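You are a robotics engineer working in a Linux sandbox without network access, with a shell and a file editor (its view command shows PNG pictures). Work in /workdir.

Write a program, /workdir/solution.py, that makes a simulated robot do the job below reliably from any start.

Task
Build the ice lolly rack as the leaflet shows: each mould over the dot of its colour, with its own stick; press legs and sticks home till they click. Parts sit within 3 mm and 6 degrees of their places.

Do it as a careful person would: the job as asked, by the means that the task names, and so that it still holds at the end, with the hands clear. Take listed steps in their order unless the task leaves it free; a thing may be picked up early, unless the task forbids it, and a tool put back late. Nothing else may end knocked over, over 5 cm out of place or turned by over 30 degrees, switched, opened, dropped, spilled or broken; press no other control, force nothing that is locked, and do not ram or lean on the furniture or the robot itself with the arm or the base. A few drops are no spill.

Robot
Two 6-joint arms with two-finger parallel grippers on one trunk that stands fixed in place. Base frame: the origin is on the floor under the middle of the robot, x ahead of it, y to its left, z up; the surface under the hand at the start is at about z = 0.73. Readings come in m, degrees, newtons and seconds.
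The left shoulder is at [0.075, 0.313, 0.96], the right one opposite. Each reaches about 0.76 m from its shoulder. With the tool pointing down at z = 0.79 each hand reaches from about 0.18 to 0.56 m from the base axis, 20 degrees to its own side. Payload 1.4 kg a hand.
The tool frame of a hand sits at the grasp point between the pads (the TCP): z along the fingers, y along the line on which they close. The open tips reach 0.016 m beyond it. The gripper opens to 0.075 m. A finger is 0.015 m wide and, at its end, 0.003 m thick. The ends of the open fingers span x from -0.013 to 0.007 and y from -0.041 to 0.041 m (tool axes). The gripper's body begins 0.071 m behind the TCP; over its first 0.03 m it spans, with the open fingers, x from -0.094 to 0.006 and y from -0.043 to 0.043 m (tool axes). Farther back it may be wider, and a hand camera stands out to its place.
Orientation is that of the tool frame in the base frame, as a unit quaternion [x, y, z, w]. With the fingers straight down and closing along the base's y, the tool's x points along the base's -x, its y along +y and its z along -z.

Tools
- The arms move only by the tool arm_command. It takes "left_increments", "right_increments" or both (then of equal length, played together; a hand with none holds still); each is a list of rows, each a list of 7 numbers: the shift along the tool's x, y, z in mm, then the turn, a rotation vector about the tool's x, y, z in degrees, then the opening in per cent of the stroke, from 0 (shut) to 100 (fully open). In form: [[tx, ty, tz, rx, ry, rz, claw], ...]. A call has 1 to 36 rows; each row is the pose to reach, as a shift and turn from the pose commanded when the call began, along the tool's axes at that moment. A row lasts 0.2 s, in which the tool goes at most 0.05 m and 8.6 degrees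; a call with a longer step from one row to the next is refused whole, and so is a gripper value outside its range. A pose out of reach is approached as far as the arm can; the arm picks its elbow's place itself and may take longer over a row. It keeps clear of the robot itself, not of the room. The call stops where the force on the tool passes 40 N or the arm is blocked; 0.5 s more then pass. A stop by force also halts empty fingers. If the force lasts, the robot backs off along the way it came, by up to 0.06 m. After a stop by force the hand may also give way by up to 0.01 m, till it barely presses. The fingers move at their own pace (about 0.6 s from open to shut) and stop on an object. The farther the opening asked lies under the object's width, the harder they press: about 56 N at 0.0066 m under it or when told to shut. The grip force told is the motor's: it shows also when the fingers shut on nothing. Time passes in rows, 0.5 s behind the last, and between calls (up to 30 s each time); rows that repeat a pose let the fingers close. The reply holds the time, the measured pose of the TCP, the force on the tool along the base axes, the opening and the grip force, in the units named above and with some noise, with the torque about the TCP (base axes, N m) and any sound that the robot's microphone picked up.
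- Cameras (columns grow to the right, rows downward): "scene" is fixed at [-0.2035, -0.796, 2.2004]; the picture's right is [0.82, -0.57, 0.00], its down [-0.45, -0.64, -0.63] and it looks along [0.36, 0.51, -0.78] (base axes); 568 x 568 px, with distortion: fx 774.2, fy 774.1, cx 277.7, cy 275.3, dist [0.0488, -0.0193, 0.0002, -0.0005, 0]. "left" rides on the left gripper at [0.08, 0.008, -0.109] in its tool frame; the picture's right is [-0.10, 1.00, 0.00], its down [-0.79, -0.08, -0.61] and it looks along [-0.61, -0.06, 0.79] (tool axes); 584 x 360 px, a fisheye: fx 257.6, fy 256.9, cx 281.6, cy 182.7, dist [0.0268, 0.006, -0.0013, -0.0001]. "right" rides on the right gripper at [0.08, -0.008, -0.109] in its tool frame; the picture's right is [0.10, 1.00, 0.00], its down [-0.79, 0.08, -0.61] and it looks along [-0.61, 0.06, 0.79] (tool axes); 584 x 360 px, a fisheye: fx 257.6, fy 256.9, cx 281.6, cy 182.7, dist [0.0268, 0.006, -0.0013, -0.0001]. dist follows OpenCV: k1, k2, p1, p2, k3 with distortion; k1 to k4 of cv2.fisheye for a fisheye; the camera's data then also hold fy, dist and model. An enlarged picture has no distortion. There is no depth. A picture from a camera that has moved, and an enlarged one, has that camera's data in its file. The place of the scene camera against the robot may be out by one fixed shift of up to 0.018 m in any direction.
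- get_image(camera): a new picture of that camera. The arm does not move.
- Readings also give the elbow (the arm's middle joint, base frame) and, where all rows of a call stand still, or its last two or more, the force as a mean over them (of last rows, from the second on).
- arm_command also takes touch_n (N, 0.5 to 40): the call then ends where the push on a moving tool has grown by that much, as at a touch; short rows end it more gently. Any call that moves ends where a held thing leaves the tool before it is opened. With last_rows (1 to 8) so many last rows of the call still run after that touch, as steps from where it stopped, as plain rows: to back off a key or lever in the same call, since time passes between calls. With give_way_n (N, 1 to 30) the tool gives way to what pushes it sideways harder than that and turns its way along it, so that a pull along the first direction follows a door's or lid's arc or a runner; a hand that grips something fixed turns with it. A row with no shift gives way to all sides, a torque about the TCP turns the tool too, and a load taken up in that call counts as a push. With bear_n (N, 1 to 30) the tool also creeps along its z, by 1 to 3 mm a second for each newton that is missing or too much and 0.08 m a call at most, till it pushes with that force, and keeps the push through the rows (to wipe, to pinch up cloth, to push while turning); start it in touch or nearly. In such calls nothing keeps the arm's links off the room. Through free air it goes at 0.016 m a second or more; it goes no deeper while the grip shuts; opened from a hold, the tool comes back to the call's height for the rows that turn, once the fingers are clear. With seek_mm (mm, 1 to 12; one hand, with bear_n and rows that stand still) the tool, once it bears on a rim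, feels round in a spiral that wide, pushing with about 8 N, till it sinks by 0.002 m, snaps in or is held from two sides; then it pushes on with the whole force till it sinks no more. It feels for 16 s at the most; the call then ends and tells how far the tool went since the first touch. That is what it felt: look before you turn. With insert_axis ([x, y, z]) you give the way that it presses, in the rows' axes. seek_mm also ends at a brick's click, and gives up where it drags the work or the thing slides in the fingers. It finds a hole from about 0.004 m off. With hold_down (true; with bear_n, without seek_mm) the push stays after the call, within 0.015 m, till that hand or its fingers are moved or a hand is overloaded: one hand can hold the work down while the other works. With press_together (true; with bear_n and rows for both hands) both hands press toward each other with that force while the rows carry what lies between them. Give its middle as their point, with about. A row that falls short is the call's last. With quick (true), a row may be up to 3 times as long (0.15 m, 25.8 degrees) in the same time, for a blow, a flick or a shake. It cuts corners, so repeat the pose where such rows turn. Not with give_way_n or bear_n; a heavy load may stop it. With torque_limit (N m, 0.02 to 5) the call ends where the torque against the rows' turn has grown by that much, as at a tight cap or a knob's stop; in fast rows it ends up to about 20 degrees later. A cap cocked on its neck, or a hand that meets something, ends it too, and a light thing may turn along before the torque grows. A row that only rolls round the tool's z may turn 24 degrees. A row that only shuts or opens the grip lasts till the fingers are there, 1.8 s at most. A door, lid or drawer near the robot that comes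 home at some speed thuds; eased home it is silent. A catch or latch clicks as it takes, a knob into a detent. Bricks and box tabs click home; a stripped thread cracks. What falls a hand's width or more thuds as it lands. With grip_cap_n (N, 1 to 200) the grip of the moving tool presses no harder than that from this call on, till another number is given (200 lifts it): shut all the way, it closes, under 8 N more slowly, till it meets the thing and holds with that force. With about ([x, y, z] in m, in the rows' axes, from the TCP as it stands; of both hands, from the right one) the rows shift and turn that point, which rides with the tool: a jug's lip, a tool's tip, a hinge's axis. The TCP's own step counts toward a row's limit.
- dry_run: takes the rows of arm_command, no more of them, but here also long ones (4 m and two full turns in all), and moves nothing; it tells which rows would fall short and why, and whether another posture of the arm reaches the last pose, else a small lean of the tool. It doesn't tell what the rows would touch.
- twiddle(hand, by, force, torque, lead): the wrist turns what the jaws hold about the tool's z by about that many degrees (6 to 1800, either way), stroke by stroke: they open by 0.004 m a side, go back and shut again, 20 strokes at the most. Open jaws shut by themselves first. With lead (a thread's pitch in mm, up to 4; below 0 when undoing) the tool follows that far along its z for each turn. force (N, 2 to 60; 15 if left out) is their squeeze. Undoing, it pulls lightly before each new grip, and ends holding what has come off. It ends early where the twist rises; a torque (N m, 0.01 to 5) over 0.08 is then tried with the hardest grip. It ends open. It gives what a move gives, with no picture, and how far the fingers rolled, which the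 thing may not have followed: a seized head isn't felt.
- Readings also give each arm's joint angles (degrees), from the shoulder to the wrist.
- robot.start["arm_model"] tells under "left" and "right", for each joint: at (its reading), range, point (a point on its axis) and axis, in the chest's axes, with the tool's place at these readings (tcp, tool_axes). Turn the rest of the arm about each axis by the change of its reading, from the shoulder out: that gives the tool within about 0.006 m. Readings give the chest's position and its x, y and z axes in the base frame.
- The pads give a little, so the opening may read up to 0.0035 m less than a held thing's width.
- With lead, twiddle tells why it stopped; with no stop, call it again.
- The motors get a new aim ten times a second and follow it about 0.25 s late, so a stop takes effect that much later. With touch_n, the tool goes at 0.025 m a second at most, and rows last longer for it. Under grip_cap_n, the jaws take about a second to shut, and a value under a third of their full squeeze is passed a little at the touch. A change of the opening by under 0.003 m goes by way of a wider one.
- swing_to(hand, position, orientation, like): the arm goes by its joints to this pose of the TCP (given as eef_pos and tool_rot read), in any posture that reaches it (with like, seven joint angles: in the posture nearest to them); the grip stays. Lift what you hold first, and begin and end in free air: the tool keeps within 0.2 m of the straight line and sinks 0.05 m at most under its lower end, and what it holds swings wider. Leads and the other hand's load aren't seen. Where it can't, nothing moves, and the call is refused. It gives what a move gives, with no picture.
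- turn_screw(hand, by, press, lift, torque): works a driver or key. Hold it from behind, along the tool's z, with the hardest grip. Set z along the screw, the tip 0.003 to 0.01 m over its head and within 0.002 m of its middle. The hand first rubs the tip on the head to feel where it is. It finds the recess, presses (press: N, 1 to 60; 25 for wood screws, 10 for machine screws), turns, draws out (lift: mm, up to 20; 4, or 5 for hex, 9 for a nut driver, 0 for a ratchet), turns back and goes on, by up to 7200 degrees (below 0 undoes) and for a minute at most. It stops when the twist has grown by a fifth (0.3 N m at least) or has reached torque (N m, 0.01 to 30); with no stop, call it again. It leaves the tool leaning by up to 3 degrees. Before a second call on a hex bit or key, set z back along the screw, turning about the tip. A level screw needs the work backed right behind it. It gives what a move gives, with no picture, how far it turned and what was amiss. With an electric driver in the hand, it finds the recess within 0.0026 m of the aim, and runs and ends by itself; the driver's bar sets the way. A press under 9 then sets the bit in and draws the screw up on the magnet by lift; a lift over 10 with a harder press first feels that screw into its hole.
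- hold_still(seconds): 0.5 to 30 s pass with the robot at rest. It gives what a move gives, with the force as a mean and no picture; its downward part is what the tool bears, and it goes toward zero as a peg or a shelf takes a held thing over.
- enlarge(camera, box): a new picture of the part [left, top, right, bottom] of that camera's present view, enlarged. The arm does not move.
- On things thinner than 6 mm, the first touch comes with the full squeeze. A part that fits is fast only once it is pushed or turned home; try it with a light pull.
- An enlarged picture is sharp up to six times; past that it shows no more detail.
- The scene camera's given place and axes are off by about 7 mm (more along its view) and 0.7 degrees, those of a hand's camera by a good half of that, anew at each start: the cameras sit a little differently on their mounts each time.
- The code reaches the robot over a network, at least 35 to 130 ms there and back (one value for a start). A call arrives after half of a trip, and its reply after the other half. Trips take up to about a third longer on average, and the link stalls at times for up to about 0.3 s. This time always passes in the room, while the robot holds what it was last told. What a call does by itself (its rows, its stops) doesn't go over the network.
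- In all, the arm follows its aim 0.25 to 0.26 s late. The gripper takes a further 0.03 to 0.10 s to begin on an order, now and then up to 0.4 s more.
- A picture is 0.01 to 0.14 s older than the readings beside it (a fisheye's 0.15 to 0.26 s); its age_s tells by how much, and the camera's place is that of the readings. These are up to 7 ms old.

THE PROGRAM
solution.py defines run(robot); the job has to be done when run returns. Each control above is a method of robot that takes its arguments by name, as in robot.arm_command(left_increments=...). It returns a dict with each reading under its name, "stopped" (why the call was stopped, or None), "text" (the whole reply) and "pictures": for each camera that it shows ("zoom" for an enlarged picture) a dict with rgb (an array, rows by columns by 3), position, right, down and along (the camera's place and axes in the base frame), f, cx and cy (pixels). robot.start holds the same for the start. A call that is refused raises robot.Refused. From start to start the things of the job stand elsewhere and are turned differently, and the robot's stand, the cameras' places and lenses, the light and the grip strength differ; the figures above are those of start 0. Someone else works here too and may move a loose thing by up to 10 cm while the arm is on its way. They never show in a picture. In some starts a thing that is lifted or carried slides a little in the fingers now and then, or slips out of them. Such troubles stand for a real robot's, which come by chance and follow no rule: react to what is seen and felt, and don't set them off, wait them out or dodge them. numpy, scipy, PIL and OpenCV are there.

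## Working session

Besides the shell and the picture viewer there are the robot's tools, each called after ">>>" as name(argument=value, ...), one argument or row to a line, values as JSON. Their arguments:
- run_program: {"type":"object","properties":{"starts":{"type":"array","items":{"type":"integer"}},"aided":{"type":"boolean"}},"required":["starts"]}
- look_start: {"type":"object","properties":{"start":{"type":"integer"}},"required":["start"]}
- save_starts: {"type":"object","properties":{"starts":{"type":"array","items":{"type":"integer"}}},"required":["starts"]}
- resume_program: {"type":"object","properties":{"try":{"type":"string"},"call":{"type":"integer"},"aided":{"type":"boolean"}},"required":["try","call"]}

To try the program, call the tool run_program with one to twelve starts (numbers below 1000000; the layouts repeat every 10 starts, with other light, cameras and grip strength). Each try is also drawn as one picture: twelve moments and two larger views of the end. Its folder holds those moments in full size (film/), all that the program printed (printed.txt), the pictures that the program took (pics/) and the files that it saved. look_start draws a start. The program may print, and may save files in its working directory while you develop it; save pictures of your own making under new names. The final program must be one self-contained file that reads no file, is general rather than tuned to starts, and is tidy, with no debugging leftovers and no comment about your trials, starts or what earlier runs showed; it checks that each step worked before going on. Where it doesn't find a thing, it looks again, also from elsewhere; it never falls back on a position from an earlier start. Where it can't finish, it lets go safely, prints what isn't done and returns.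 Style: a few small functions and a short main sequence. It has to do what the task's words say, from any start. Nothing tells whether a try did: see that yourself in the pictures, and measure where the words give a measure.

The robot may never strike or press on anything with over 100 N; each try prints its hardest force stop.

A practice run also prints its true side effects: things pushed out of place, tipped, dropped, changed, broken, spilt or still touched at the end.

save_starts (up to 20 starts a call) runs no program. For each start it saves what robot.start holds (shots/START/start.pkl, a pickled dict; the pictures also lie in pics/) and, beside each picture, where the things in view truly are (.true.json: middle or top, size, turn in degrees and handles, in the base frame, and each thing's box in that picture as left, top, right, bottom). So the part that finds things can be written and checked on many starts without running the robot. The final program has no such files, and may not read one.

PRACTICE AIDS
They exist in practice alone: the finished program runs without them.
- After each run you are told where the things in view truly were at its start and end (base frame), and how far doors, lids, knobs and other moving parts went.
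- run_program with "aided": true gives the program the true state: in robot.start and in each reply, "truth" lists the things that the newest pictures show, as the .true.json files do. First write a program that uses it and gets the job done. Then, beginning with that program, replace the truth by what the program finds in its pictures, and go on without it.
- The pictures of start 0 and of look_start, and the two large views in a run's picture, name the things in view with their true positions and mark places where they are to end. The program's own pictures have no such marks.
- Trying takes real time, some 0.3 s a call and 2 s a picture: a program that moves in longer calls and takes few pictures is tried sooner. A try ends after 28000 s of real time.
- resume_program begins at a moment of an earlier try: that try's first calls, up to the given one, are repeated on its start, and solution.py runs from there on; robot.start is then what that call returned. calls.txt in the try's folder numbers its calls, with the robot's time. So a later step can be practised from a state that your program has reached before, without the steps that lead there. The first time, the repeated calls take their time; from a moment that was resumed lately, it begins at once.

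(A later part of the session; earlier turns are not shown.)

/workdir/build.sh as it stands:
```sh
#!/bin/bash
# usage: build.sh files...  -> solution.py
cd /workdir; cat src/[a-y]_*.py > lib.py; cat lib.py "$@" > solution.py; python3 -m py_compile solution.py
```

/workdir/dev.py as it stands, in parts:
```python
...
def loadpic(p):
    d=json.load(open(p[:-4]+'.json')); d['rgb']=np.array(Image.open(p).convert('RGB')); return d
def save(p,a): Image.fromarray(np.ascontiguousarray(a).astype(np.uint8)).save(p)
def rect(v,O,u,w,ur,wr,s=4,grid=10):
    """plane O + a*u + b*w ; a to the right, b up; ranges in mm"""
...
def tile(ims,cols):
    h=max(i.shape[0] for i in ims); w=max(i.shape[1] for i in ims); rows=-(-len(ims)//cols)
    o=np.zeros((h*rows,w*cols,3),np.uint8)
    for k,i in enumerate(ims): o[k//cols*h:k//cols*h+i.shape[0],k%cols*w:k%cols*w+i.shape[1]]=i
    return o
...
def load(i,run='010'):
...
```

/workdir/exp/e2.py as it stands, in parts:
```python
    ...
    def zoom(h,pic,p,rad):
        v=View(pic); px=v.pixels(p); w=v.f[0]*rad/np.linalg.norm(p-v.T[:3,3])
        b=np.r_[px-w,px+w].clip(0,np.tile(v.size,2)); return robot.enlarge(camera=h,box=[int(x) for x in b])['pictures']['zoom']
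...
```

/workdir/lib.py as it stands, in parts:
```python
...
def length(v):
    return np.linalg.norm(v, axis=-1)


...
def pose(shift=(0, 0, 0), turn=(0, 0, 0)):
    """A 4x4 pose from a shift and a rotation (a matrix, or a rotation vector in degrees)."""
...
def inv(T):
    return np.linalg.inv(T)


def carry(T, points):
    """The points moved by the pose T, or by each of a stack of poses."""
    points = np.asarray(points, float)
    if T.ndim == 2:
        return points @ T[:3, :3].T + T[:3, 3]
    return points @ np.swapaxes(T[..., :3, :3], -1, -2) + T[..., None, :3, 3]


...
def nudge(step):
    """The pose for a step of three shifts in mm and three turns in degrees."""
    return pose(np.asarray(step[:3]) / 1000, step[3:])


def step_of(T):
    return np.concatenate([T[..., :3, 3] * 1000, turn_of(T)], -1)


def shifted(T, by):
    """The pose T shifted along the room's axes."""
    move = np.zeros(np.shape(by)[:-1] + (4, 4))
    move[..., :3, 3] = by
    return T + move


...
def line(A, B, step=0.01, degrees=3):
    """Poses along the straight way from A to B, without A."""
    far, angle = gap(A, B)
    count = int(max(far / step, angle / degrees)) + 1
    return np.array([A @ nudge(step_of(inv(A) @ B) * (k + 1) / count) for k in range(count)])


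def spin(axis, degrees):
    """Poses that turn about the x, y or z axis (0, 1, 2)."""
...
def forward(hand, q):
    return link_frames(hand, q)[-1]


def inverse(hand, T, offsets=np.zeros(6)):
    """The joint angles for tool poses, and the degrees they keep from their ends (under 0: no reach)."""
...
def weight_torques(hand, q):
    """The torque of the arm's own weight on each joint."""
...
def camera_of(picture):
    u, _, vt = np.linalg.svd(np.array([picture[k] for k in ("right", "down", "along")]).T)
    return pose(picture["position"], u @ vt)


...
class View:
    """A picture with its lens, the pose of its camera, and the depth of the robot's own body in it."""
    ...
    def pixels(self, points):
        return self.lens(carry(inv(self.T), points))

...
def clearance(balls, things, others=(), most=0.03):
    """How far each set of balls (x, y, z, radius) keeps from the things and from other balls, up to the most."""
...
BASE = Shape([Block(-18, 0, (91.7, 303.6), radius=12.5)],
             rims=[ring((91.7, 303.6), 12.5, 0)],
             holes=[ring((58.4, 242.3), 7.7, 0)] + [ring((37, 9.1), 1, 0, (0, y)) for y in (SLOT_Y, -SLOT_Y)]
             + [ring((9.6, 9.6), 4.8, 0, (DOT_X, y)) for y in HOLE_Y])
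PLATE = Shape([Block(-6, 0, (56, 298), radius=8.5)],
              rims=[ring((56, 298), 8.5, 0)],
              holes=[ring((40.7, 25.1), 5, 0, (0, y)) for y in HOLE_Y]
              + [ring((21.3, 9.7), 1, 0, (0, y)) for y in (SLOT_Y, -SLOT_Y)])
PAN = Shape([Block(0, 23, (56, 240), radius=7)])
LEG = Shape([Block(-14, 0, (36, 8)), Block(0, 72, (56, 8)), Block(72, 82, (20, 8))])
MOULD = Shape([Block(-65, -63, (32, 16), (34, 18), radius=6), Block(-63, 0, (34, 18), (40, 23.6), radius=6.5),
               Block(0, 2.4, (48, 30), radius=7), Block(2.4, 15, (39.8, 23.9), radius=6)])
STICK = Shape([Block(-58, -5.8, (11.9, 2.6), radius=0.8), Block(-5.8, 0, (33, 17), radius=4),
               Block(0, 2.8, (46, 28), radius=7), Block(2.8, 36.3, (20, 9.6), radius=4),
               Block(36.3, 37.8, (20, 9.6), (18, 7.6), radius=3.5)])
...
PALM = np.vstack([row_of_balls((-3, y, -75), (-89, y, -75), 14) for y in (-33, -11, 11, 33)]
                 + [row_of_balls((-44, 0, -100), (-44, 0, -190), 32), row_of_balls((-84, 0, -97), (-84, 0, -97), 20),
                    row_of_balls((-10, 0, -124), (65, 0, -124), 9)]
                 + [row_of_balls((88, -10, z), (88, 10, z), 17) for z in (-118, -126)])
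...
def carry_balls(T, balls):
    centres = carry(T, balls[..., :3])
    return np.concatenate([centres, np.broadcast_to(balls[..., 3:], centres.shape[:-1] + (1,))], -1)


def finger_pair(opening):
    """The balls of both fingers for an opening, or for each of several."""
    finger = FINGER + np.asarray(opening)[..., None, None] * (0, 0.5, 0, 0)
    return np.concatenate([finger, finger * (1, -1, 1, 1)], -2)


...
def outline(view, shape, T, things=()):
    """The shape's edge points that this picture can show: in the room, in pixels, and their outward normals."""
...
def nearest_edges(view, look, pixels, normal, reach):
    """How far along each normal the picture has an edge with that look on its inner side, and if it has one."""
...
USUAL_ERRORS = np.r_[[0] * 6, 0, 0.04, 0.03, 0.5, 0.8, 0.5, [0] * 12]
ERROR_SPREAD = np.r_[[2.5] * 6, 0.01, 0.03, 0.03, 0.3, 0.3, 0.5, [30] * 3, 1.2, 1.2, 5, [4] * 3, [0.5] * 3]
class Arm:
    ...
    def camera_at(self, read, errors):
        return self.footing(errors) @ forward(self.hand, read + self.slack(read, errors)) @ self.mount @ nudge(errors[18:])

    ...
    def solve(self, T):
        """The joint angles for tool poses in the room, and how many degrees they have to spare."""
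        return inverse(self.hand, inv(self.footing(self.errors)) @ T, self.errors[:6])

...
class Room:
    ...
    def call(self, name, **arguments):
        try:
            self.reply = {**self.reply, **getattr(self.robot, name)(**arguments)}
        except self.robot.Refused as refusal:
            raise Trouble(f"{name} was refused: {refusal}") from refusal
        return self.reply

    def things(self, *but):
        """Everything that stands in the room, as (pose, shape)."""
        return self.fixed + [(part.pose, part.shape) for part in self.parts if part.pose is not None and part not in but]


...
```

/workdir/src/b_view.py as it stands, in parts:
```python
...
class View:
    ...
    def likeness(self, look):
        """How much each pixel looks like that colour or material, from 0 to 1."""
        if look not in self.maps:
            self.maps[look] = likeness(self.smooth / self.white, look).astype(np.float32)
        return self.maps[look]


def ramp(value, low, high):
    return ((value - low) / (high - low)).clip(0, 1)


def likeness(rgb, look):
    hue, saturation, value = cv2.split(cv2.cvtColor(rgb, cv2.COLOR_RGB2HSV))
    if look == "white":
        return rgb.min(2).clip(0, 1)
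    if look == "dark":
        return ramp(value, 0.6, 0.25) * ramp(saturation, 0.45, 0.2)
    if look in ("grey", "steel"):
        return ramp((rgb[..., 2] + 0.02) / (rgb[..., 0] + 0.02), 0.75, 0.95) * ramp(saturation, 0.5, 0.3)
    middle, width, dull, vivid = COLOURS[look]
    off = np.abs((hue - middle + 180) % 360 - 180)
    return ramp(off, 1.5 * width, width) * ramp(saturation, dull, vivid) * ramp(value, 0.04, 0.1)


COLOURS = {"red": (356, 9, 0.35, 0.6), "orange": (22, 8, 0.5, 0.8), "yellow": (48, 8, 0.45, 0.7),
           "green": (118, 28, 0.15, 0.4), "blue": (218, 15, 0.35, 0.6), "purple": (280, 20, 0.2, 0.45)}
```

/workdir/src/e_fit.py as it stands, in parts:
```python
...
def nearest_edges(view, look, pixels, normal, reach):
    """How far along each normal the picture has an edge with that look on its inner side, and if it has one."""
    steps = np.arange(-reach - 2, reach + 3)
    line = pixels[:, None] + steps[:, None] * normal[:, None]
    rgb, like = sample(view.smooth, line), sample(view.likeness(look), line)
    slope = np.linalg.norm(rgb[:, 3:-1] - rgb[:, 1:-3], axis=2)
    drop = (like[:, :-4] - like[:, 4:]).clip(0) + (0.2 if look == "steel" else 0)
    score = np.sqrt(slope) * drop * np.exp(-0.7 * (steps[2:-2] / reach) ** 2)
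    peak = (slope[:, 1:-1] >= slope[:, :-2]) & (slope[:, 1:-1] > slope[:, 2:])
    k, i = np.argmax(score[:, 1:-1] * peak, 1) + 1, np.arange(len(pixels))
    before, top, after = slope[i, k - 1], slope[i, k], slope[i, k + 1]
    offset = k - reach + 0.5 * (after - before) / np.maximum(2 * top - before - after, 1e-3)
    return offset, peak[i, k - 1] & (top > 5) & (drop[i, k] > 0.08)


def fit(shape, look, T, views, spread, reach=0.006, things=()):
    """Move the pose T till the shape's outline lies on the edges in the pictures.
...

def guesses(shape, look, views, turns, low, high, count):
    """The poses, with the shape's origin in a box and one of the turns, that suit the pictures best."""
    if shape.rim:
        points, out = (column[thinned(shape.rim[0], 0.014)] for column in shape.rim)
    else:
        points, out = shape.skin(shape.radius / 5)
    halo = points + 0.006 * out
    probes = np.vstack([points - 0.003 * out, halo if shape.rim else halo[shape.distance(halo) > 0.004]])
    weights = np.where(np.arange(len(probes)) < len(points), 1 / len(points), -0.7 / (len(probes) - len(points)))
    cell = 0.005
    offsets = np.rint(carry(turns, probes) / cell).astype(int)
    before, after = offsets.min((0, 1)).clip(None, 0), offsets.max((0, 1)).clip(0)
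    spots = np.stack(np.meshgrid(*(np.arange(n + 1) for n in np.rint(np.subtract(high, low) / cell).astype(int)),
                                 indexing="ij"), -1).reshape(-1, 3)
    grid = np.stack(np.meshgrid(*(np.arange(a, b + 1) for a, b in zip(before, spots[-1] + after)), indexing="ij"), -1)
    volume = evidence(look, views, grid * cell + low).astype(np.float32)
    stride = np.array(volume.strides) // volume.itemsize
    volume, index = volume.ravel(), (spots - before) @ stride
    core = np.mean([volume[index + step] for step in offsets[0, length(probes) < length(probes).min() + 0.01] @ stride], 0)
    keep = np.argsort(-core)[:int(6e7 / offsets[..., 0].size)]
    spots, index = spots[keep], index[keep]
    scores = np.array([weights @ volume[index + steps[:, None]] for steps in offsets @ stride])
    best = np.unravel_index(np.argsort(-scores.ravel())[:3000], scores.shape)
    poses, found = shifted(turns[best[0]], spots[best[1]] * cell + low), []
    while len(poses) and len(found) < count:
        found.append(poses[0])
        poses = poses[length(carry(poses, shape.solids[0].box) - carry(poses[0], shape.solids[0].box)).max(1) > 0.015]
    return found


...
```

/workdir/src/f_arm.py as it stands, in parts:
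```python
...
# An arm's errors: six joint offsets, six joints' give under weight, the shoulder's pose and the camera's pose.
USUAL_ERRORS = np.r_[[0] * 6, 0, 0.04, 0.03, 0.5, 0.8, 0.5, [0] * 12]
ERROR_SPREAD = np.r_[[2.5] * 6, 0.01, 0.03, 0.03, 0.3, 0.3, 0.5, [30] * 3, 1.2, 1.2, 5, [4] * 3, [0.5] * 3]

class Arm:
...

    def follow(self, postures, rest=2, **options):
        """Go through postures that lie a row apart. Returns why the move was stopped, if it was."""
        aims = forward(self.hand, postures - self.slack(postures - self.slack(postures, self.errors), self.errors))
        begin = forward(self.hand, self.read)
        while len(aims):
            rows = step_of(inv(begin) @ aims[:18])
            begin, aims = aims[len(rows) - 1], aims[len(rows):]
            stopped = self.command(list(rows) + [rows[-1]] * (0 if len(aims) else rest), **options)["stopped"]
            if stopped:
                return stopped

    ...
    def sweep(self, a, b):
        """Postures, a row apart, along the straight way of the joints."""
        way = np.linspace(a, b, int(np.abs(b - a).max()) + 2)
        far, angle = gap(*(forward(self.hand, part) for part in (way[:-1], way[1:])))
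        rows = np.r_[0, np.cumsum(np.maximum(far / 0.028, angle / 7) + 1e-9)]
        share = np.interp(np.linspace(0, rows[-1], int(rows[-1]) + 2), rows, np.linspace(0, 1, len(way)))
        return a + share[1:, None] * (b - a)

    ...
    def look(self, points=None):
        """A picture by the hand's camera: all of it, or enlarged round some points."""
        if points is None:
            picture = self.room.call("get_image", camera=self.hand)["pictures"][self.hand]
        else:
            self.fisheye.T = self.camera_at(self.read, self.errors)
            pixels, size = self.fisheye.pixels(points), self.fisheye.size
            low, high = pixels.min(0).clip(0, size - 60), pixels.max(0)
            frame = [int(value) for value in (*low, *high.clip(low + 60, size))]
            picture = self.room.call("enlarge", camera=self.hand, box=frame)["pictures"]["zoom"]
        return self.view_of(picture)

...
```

View /workdir/v/a.png

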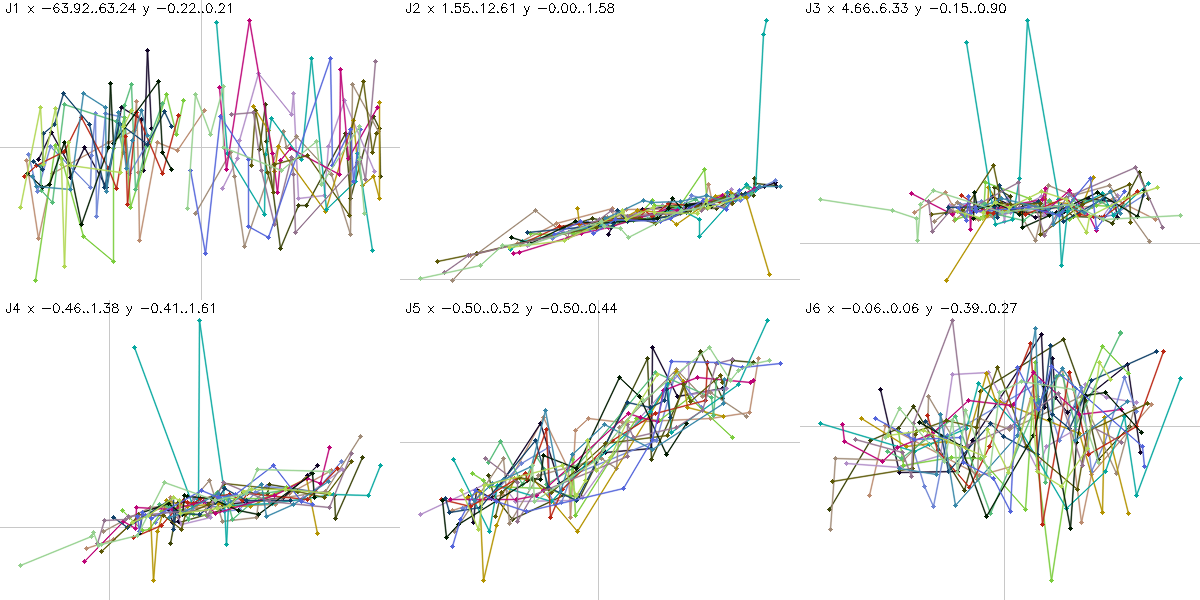

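```bash
cd /workdir; python3 - <<'E'
from dev import *
for i in (3,4):
    room=load(i); arm=room.arms[1]; Z_=sorted(glob.glob(f'runs/010_start1{i}/pics/*zoom.png'))[-12:-1]
    for (r,s,w),p in zip(arm.sightings,Z_):
        z=loadpic(p); print(r.round(0),step_of(inv(forward('right',r)@arm.mount)@camera_of(z)),z.get('age_s'))
E
sed -n 40,52p runs/010_start14/calls.txt
```

```text
[ 26.  22.  87.  52. -16.  69.] [ 0.41 -0.04  0.26 -0.03  0.05 -0.08] 0.173
[ 27.  33.  66.  71. -13. 112.] [ 0.52  0.54  0.33 -0.09  0.02 -0.05] 0.172
[ 18.  17. 101.  43. -26. 101.] [ 0.54  0.19  0.   -0.11  0.03 -0.09] 0.198
[  54.   46.   60.   70.   13. -108.] [ 0.69  0.12  0.07  0.04  0.1  -0.09] 0.179
[ 44.   3. 124.  16.   2. -41.] [-0.04 -0.11 -0.17  0.03  0.07  0.03] 0.178
[57. 56. 34. 83. 24. -2.] [ 1.14 -1.37  0.49  0.44  0.21 -0.21] 0.197
[ 24.  42.  58.  73. -26. -54.] [-0.01  0.2   0.12  0.07  0.12 -0.05] 0.193
[ 55.   4. 124.  20.  24.  99.] [ 0.19  0.07  0.98 -0.07  0.05 -0.07] 0.171
[ 63.  15. 113.  30.  28. -99.] [ 0.54 -0.46 -0.3   0.03  0.11 -0.04] 0.183
[ 61.  26.  90.  45.  28. -15.] [-0.2  -0.43 -0.24  0.01  0.13 -0.03] 0.171
[63. 37. 67. 69. 35. 81.] [-0.03  0.66  0.74 -0.04  0.08 -0.08] 0.187
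[ 22.  30.  76.  56. -12.  57.] [ 0.23 -0.43  0.1  -0.08 -0.12 -0.12] 0.187
[  9.  26.  89.  46. -30.  92.] [-0.2  -0.41  0.02 -0.22 -0.05 -0.05] 0.191
[  5.  52.  49.  77. -37.  83.] [-0.06 -0.77  0.27 -0.18 -0.18 -0.09] 0.203
[ 44.  -6. 147.  -8.   9. -92.] [-0.75  0.51  0.41 -0.18  0.05  0.02] 0.198
[ 23.  50.  47.  71. -24. -97.] [-1.49  2.07 -0.15 -0.11 -0.14 -0.28] 0.182
[ 60.  31.  82.  47.  33. -61.] [-0.15  0.18  0.5  -0.1   0.14  0.03] 0.182
[ 39. -11. 145.  -2.  11. 106.] [ 0.13 -0.04  0.01 -0.18 -0.01 -0.1 ] 0.192
[54. 48. 46. 71. 28.  8.] [ 0.63  0.43  0.43 -0.09  0.13 -0.11] 0.193
[ 35.   9. 112.  18.  -1.  -6.] [ 0.55  0.52  0.7  -0.06 -0.04  0.  ] 0.175
[55. 46. 45. 77. 31. 85.] [ 0.25  0.28 -0.08 -0.05 -0.05 -0.13] 0.187
[  25.   18.   98.   39.  -20. -108.] [-0.35  0.53  0.83 -0.14 -0.    0.04] 0.205
40 71.3 s arm_command
41 71.5 s get_image
42 71.6 s enlarge
43 75.8 s arm_command
44 77.4 s arm_command
45 81.6 s arm_command
46 83.2 s arm_command
47 83.2 s enlarge
48 86.2 s arm_command
49 86.3 s enlarge
50 88.0 s arm_command
51 88.1 s enlarge
52 92.6 s arm_command
```

```bash
cd /workdir; head -c 700 runs/010_start14/pics/062_zoom.json; echo; cat > t2.py <<'E'
from dev import *
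A=[]
for i in range(10):
    room=load(i); Zs=sorted(glob.glob(f'runs/010_start1{i}/pics/*zoom.png'))
    for k,arm in enumerate(room.arms):
        if len(Zs)==24:
            arm.pics=[camera_of(json.load(open(p[:-4]+'.json'))) for p in Zs[12*k:12*k+11]]
            if (i,k) not in ((3,1),(4,1)): A.append(arm)
for mode in ('read','pic','mix'):
  D=[];Sg=[];O=[];TT=[]
  for k,arm in enumerate(A):
    read,seen,weight=(np.array(c) for c in zip(*arm.sightings))
    mount=arm.mount@nudge(step_of(inv(forward(arm.hand,read)@arm.mount)@np.array(arm.pics)).mean(0))
    qp=inverse(arm.hand,np.array(arm.pics)@inv(mount))[0]
    read={'read':read,'pic':qp,'mix':(read+qp)/2}[mode]
    e0=USUAL_ERRORS.copy(); e0[6:12]=[0,.045,.025,.35,.7,.7]; S=ERROR_SPREAD.copy(); S[6:12]=1e-4
    f=lambda x:np.r_[(weight@step_of(arm.camera_at(read,e0+x*S)@inv(seen))[...,None]).ravel(),x]
    x=least_squares(f,(arm.errors-e0)/ERROR_SPREAD,loss='cauchy',f_scale=2).x; e=e0+x*S
    O.append(step_of(arm.camera_at(read,e)@inv(seen)))
    dev=np.array([least_squares(lambda d:np.r_[w@step_of(arm.camera_at(r+d,e)@inv(s)),d/.2],np.zeros(6)).x for r,s,w in zip(read,seen,weight)])
    D.append(dev[1:]); Sg.append(np.sign(np.diff(read,axis=0))); TT.append(weight_torques(arm.hand,read)[1:])
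  D=np.vstack(D);Sg=np.vstack(Sg);TT=np.vstack(TT)
  print(mode,np.vstack(O).std(0),'dev',D.std(0)*10,'dir',(D*Sg).mean(0)*10,'tausign',(D*np.tanh(TT/.05)).mean(0)*10)
E
python3 t2.py
```

```text
{"position": [0.4319, -0.1021, 1.0898], "right": [0.9156, 0.1998, 0.349], "down": [0.16, -0.9771, 0.1398], "along": [0.369, -0.0722, -0.9266], "f": 527.6, "cx": 329.5, "cy": 471.9, "age_s": 0.191}
read [0.48 0.66 0.33 0.11 0.14 0.12] dev [0.64 0.36 0.34 0.57 0.51 0.69] dir [-0.2  -0.06 -0.01  0.02  0.16 -0.17] tausign [ 0.    0.13 -0.03 -0.04 -0.02  0.08]
pic [0.48 0.64 0.33 0.1  0.13 0.11] dev [0.65 0.4  0.32 0.57 0.5  0.67] dir [-0.22 -0.07 -0.01  0.03  0.16 -0.21] tausign [ 0.    0.11 -0.03 -0.04 -0.01  0.09]
mix [0.46 0.63 0.32 0.11 0.14 0.12] dev [0.63 0.36 0.32 0.56 0.5  0.67] dir [-0.21 -0.06 -0.01  0.02  0.16 -0.19] tausign [ 0.    0.12 -0.03 -0.04 -0.01  0.09]
```

```bash
cd /workdir; python3 - <<'E'
from dev import *
room=load(1)
save('v/a.png',cv2.resize(tile([(v.rgb/v.white*225).clip(0,255) for v in room.views],3),None,fx=.85,fy=.85,interpolation=cv2.INTER_AREA))
for v in room.views: print(v.T[:3,3].round(2),v.T[:3,2].round(2))
E
```

```text
[0.03 0.05 0.29] [ 0.42  0.24 -0.87]
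[-0.11  0.1   0.31] [ 0.29  0.23 -0.93]
[-0.06  0.28  0.32] [-0.05  0.3  -0.95]
[-0.06  0.43  0.29] [-0.2   0.28 -0.94]
[0.08 0.44 0.28] [ 0.09  0.29 -0.95]
[0.06 0.29 0.27] [ 0.25  0.22 -0.94]
[ 0.09 -0.13  0.27] [ 0.17 -0.26 -0.95]
[-0.06 -0.12  0.29] [ 0.02 -0.39 -0.92]
[-0.09 -0.34  0.29] [ 0.04 -0.35 -0.93]
[-0.05 -0.53  0.29] [-0.22 -0.21 -0.95]
[ 0.09 -0.43  0.3 ] [-0.   -0.54 -0.84]
[ 0.09 -0.29  0.29] [ 0.03 -0.44 -0.9 ]
```

View /workdir/v/a.png

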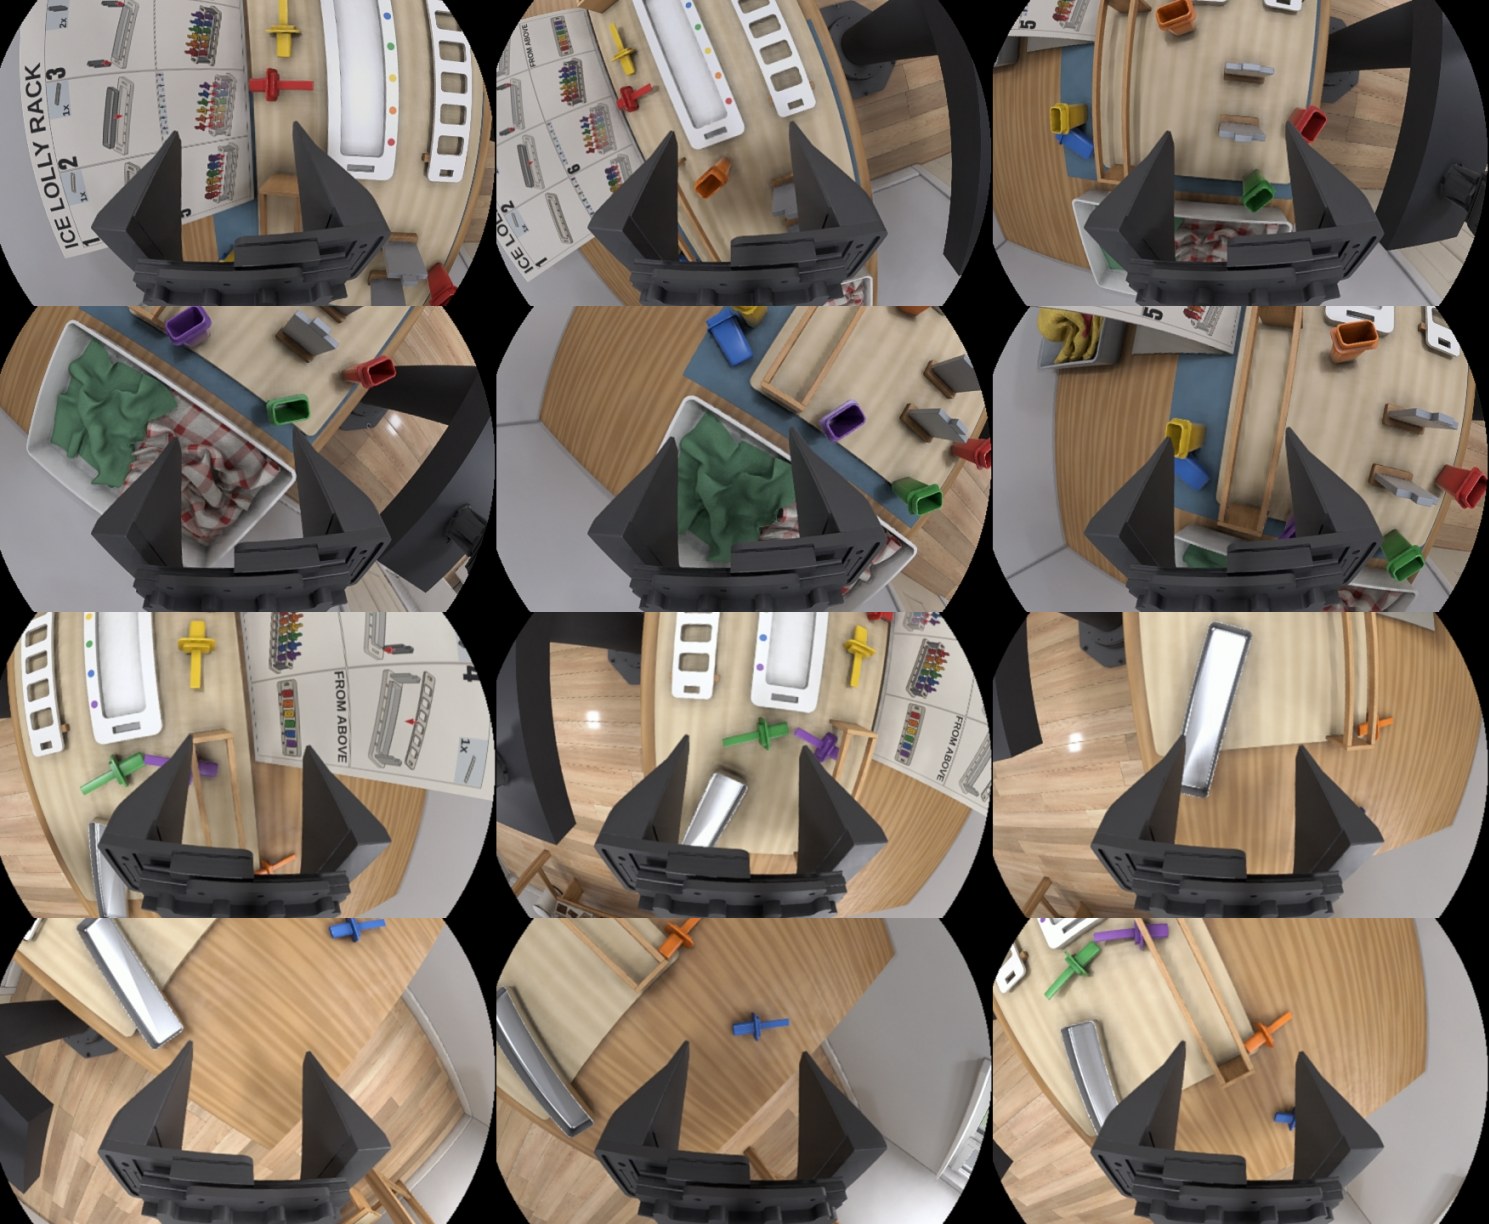

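```bash
cd /workdir; python3 - <<'E'
from dev import *
H=np.zeros((2,200,360))
for i in range(10):
    room=load(i)
    for v in room.views:
        hsv=cv2.cvtColor((v.smooth/v.white).astype('f'),cv2.COLOR_RGB2HSV); m=np.zeros(v.depth.shape,'u1')
        for t in room.truth:
            if 'lolly' in t['name']:
                p=v.pixels(t['at']); d=length(t['at']-v.T[:3,3])
                if abs(p).max()<900: cv2.circle(m,tuple(p.astype(int).tolist()),int(257*.07/d),1,-1)
        ok=(v.depth>1)&(hsv[...,2]>.1)
        for k in (0,1):
            s=hsv[ok&(m==k)]; np.add.at(H[k],((199-s[:,1]*199).astype(int),((s[:,0]+30)%360).astype(int)),1)
hh,ss=np.meshgrid((np.arange(360)-30)%360,1-np.arange(200)/199); ims=[]
for k in (1,0):
    im=cv2.cvtColor(np.dstack([hh,ss*.6,np.log1p(H[k]).clip(0,7)/7]).astype('f'),cv2.COLOR_HSV2RGB)*255; im=cv2.resize(im,None,fx=3.5,fy=2,interpolation=0)
    for h in range(-20,330,20): cv2.line(im,(int((h+30)*3.5),0),(int((h+30)*3.5),400),(70,70,70)); cv2.putText(im,str(h),(int((h+30)*3.5),10),0,.4,(255,255,255))
    for s in range(1,10): cv2.line(im,(0,400-40*s),(1300,400-40*s),(70,70,70)); cv2.putText(im,str(s/10),(0,400-40*s),0,.4,(255,255,255))
    ims.append(im)
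save('v/a.png',tile(ims,1))
E
```

```text
(no output)
```

View /workdir/v/a.png

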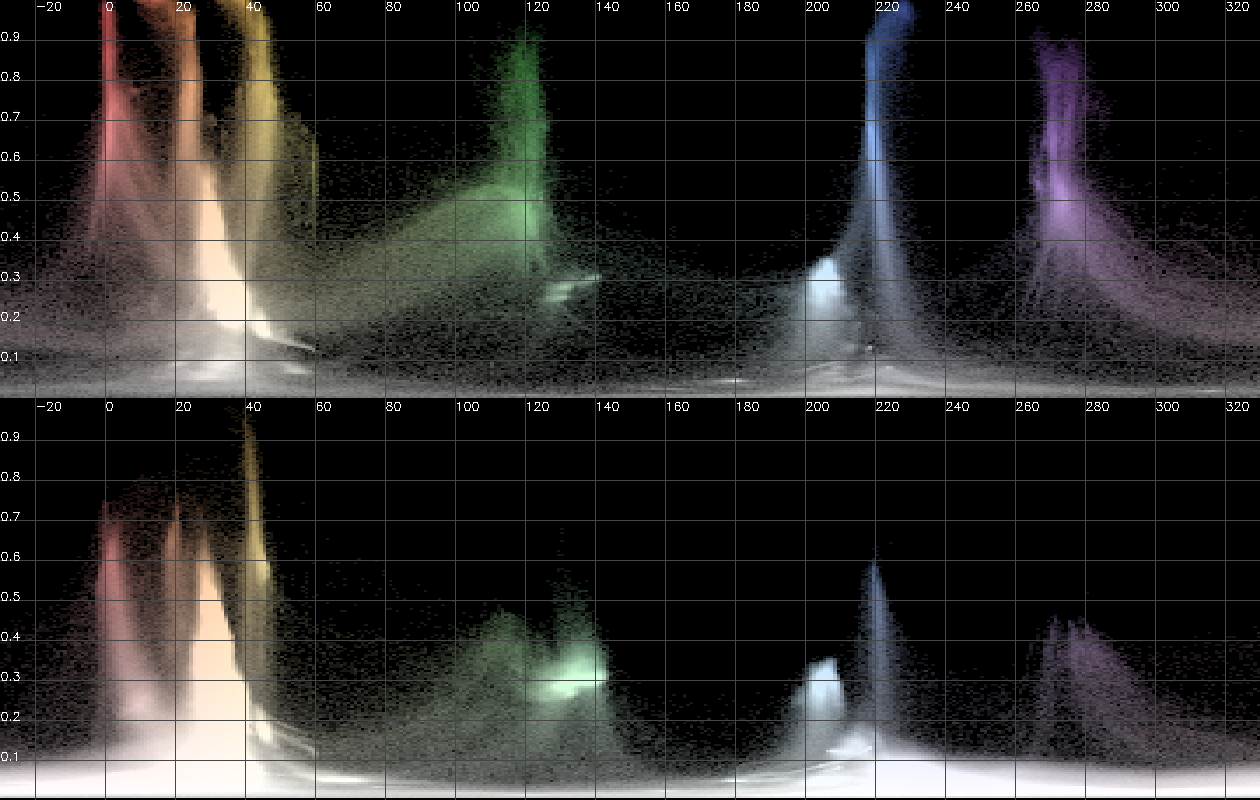

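```bash
cd /workdir; python3 - <<'E'
s=open('/workdir/src/b_view.py').read()
a=s.index('def likeness(rgb')
s=s[:a]+'''def likeness(rgb, look):
    if look == "white":
        return rgb.min(2).clip(0, 1)
    hue, saturation, value = cv2.split(cv2.cvtColor(rgb, cv2.COLOR_RGB2HSV))
    if look == "dark":
        return ramp(value, 0.6, 0.35) * ramp(saturation, 0.35, 0.2)
    if look == "grey":
        return ramp(rgb[..., 2] / (rgb[..., 0] + 1e-3), 0.8, 0.96) * ramp(saturation, 0.28, 0.18) * ramp(value, 0.05, 0.12)
    middle, width, dull, vivid = COLOURS[look]
    off = np.abs((hue - middle + 180) % 360 - 180)
    return ramp(off, 1.5 * width, width) * ramp(saturation, dull, vivid) * ramp(value, 0.03, 0.08)


# Hue, its tolerance, and the saturations from which on a pixel begins to count and counts in full.
COLOURS = {"red": (0, 7, 0.35, 0.55), "orange": (19, 6.5, 0.55, 0.7), "yellow": (48, 10, 0.4, 0.55),
           "green": (116, 16, 0.22, 0.38), "blue": (222, 10, 0.35, 0.5), "purple": (276, 16, 0.25, 0.42)}
'''
open('/workdir/src/b_view.py','w').write(s)

s=open('/workdir/src/e_fit.py').read()
s=s.replace(' + (0.2 if look == "steel" else 0)','')
s=s.replace("def guesses(shape, look, views, turns, low, high, count):","def guesses(shape, look, views, turns, low, high, count, things=()):")
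s=s.replace('''    keep = np.argsort(-core)[:int(6e7 / offsets[..., 0].size)]
''','''    keep = np.argsort(-core)[:40000]
    keep = keep[clearance(np.c_[spots[keep] * cell + low, 0 * keep][:, None], things, most=0.001) > -0.003]
    keep = keep[:int(6e7 / offsets[..., 0].size)]
''')
s=s.replace('''    poses, found = shifted(turns[best[0]], spots[best[1]] * cell + low), []
''','''    poses, found = shifted(turns[best[0]], spots[best[1]] * cell + low), []
    poses = poses[clearance(carry_balls(poses, np.c_[points, 0 * points[:, 0]]), things, most=0.001) > -0.009]
''')
s=s.replace('''        poses = poses[length(carry(poses, shape.solids[0].box) - carry(poses[0], shape.solids[0].box)).max(1) > 0.015]
''','''        marks = carry(poses, shape.solids[0].box)
        apart = [length(marks[:, order] - marks[0]).max(1) for order in (range(8), (6, 7, 4, 5, 2, 3, 0, 1))]
        poses = poses[np.minimum(*apart) > 0.014]
''')
open('/workdir/src/e_fit.py','w').write(s)

s=open('/workdir/src/f_arm.py').read()
s=s.replace("USUAL_ERRORS = np.r_[[0] * 6, 0, 0.04, 0.03, 0.5, 0.8, 0.5, [0] * 12]","USUAL_ERRORS = np.r_[[0] * 6, 0, 0.045, 0.025, 0.35, 0.7, 0.7, 0, 0, 0, 0, -1, 0, [0] * 6]")
s=s.replace("ERROR_SPREAD = np.r_[[2.5] * 6, 0.01, 0.03, 0.03, 0.3, 0.3, 0.5, [30] * 3, 1.2, 1.2, 5, [4] * 3, [0.5] * 3]","ERROR_SPREAD = np.r_[1, 1, 1, 3, 3, 3, 0.01, 0.01, 0.01, 0.08, 0.12, 0.3, 30, 30, 10, 0.7, 0.7, 5, [4] * 3, [0.4] * 3]")
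s=s.replace('''        if points is None:
            picture =''','''        self.room.call("hold_still", seconds=0.5)
        if points is None:
            picture =''')
s=s.replace("def follow(self, postures, rest=2,","def follow(self, postures, rest=1,")
s=s.replace("np.maximum(far / 0.028, angle / 7) + 1e-9","np.maximum(far / 0.028, angle / 7).clip(0.1)")
open('/workdir/src/f_arm.py','w').write(s)
E
cat > t3.py <<'E'
from dev import *
import time
def attitudes(tilts,rolls,step): return np.array([spin(2,y)@spin(0,t)@spin(2,r) for t in tilts for r in (rolls if t%180 else [0]) for y in range(0,360 if t%180 else 180,step)])
ANY=attitudes((0,18,65,85,104,122,180),(0,45,90,135),15); FLAT=attitudes((0,),(0,),3)
class P: pass
LOW,HIGH=(-.21,-.74,-.025),(.32,.475,.065)
for i in map(int,sys.argv[1:]):
    room=load(i); t0=time.time(); out=[]
    for name,shape,look,turns in [('plate',PLATE,'white',FLAT),('pan',PAN,'grey',FLAT),('leg',LEG,'grey',ANY),('leg',LEG,'grey',ANY)]+[(n,s,c,ANY) for n,s in (('mould',MOULD),('stick',STICK)) for c in COLOURS]:
        G=guesses(shape,look,room.views,turns,LOW,HIGH,8,room.things())
        if not G: print(i,name,look,'none'); continue
        R=[fit(shape,look,T,room.views,[10,10,10,15,15,15],.008,room.things()) for T in G]; k=int(np.argmax([r[1] for r in R])); T,s,_=R[k]
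        p=P(); p.pose=T; p.shape=shape; room.parts.append(p); c=carry(T,shape.middle)
        t=min([t for t in room.truth if name in t['name']],key=lambda t:length(t['at']-c))
        e=(c-t['at'])*1e3; dt=np.degrees(np.arccos(T[2,2]))-t['tilt']
        out.append(f"{'!!' if length(e)>4 or abs(dt)>5 else ''}{look[:2]}-{name[:2]} #{k} {s:.2f} {np.round(e).astype(int)} {dt:.0f}")
    print(i,'%.0fs'%(time.time()-t0),' | '.join(out))
    pickle.dump([(p.pose) for p in room.parts],open(f'v/found{i}.pkl','wb'))
E
./build.sh exp/none.py; (python3 t3.py 0 2 > v/o1 &  python3 t3.py 1 3 > v/o2; wait; cat v/o1 v/o2)
```

```text
0 53s !!wh-pl #0 0.19 [138   0   4] 17 | !!gr-pa #5 0.25 [ 86 276  39] 2 | !!gr-le #0 0.29 [ -19 -627  -24] 107 | !!gr-le #0 0.32 [ -20 -626  -33] 112 | !!re-mo #1 0.85 [2 2 2] 6 | or-mo #1 0.90 [0 1 0] 2 | ye-mo #0 0.68 [0 0 0] 0 | !!gr-mo #0 0.64 [-2  0  1] 5 | !!bl-mo #7 0.55 [ 1 -4 57] 174 | pu-mo #2 0.53 [-2 -2 -2] 5 | !!re-st #2 0.68 [ 52 451  34] -97 | !!or-st #5 0.77 [-127  541   48] -85 | !!ye-st #2 0.40 [-121  370   37] -86 | !!gr-st #2 0.34 [ 0 -1 -5] 3 | !!bl-st #3 0.41 [ 3 -5 -5] 4 | !!pu-st #4 0.87 [-2  0 -5] 1
2 54s !!wh-pl #4 0.17 [140 -16 -14] 3 | !!gr-pa #2 0.26 [ 80 353  -1] 6 | !!gr-le #2 0.25 [  49 -325  -16] 114 | !!gr-le #0 0.18 [ -19 -558  -25] 11 | !!re-mo #0 0.60 [-1  2 -4] 3 | or-mo #7 0.55 [-1  1 -2] 1 | ye-mo #0 0.98 [2 2 0] 5 | !!gr-mo #0 0.58 [ 2 -5 -4] 9 | !!bl-mo #3 0.65 [-3  2 -3] 2 | !!pu-mo #5 0.58 [-7  2 -3] 7 | re-st #0 0.83 [ 0  2 -1] 2 | or-st #0 0.45 [-1  2  1] -1 | !!ye-st #5 0.61 [260 423  40] -81 | gr-st #0 0.68 [ 2  2 -1] -2 | !!bl-st #0 0.68 [-4  0 -7] 2 | !!pu-st #7 0.22 [  9 561  63] 22
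1 52s !!wh-pl #3 0.22 [116  -2  -7] 19 | !!gr-pa #1 0.50 [119 342  -2] 1 | !!gr-le #4 0.32 [ -52 -672  -20] 98 | !!gr-le #6 0.30 [ -17 -605  -23] 92 | re-mo #6 0.73 [-1  1 -1] 1 | or-mo #1 0.74 [ 0 -2 -2] 4 | ye-mo #1 0.93 [0 0 3] 1 | gr-mo #6 0.65 [ 1  1 -2] 1 | !!bl-mo #3 0.55 [4 4 0] 1 | !!pu-mo #4 0.50 [-3 -2  1] 12 | !!re-st #2 0.81 [0 1 4] 1 | !!or-st #5 0.47 [-97 159  51] -96 | !!ye-st #1 0.36 [ 75 309  29] -87 | !!gr-st #0 0.41 [-2 -4 -7] 3 | bl-st #2 0.64 [ 0 -1 -2] -4 | !!pu-st #1 0.41 [-80 388  49] -94
3 52s !!wh-pl #7 0.14 [122   1  30] 6 | !!gr-pa #2 0.96 [160 361  10] 9 | !!gr-le #7 0.36 [ -83 -561  -27] 76 | !!gr-le #6 0.37 [ -86 -654  -24] 88 | !!re-mo #2 0.75 [ 3  0 -4] -0 | or-mo #4 0.83 [ 0 -1 -3] 2 | ye-mo #6 0.91 [ 0 -2 -2] -2 | !!gr-mo #4 0.66 [-3  7 -3] 13 | bl-mo #6 0.60 [-1  0 -3] 1 | !!pu-mo #2 0.57 [-3 -3 -4] 3 | !!re-st #6 0.47 [ 83 583  44] 24 | !!or-st #6 0.28 [-32 510  20] 25 | ye-st #2 0.61 [-1  0 -1] 2 | gr-st #2 0.45 [-3  0 -1] -1 | !!bl-st #6 0.43 [ 13 107  47] -102 | !!pu-st #3 0.50 [-72 420  52] -99
```

```bash
cd /workdir; cat > t4.py <<'E'
from dev import *
V=[]
for i in range(10):
    room=load(i); Zs=sorted(glob.glob(f'runs/010_start1{i}/pics/*zoom.png'))
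    if len(Zs)!=24: continue
    for k,arm in enumerate(room.arms):
        for p,(r,seen,w) in zip(Zs[12*k:12*k+11],arm.sightings):
            V.append(View(loadpic(p),seen,carry_balls(seen@inv(arm.mount@nudge(arm.errors[18:])),np.vstack([finger_pair(.075),PALM])),arm.white))
V=V[::2]
def groups(P):
    p=P*1e3; x,y=p[:,0],p[:,1]; dot=(np.abs(x+37.7)<5.2)&(np.abs(y)<106); slot=(np.abs(x)<19)&(np.abs(np.abs(y)-137)<5); rec=(np.abs(x)<29.5)&(np.abs(y)<122); out=~dot&~slot&~rec
    return dict(dot=dot,slot=slot,rec=rec,out=out)
names=['dot x','dot z','dot y','slot z','slot x','slot y','rec z','rec w','rec x','rec l','out w','out l','rec tilt']
def moves(P):
    g=groups(P); sx,sy=np.sign(P[:,:1]),np.sign(P[:,1:2]); c=lambda k:g[k][:,None]
    return [c('dot')*X,c('dot')*Z,c('dot')*Y*P[:,1:2]/.1,c('slot')*Z,c('slot')*X,c('slot')*sy*Y,c('rec')*Z,c('rec')*sx*X,c('rec')*X,c('rec')*sy*Y,c('out')*sx*X,c('out')*sy*Y,c('rec')*sx*Z]
H=0;g=0;K=[]
for v in V:
    pts,px,n=outline(v,BASE,pose()); o,f=nearest_edges(v,'white',px,n,4); pts,px,n,o=pts[f],px[f],n[f],o[f]
    d=lambda Q:((v.pixels(Q)-px)*n).sum(1)/.01
    A=np.array([d(carry(nudge(e),pts)) for e in np.eye(6)*.01]+[np.ones(len(o))]).T; B=np.array([d(pts+m*1e-5) for m in moves(pts)]).T; w=1/(1+(o/.5)**2)
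    Ai=np.linalg.solve(A.T@(A*w[:,None]),(A*w[:,None]).T); Bp=B-A@Ai@B; rp=o-A@Ai@o; H=H+Bp.T@(Bp*w[:,None]); g=g+Bp.T@(rp*w); K.append((Ai,B,o,rp,Bp))
pr=np.eye(len(names))*1e-2; pr[names.index('out l'),names.index('out l')]=1e6
x=np.linalg.solve(H+pr,g); print(dict(zip(names,x.round(2).tolist())))
ch=np.array([Ai@(o-B@x) for Ai,B,o,_,_ in K]); print('pose change',ch.mean(0),ch.std(0))
print(np.median(np.abs(np.concatenate([k[3] for k in K]))),np.median(np.abs(np.concatenate([k[3]-k[4]@x for k in K]))))
v=V[3]; v2=V[20]
save('v/a.png',tile([rect(a,[0,0,0],-Y,X,(60,160),(-60,60),5,0) for a in (V[3],V[20],V[40],V[55],V[70],V[91])],3))
E
python3 t4.py
```

```text
{'dot x': -0.21, 'dot z': 0.46, 'dot y': -0.0, 'slot z': -0.02, 'slot x': 0.0, 'slot y': -0.03, 'rec z': -0.14, 'rec w': -0.01, 'rec x': 0.0, 'rec l': -0.02, 'out w': -0.0, 'out l': 0.0, 'rec tilt': -0.04}
pose change [ 0.09 -0.02 -0.14 -0.01 -0.17 -0.01 -0.03] [0.08 0.1  0.14 0.07 0.11 0.04 0.06]
0.11379532994194316 0.07874293783006586
```

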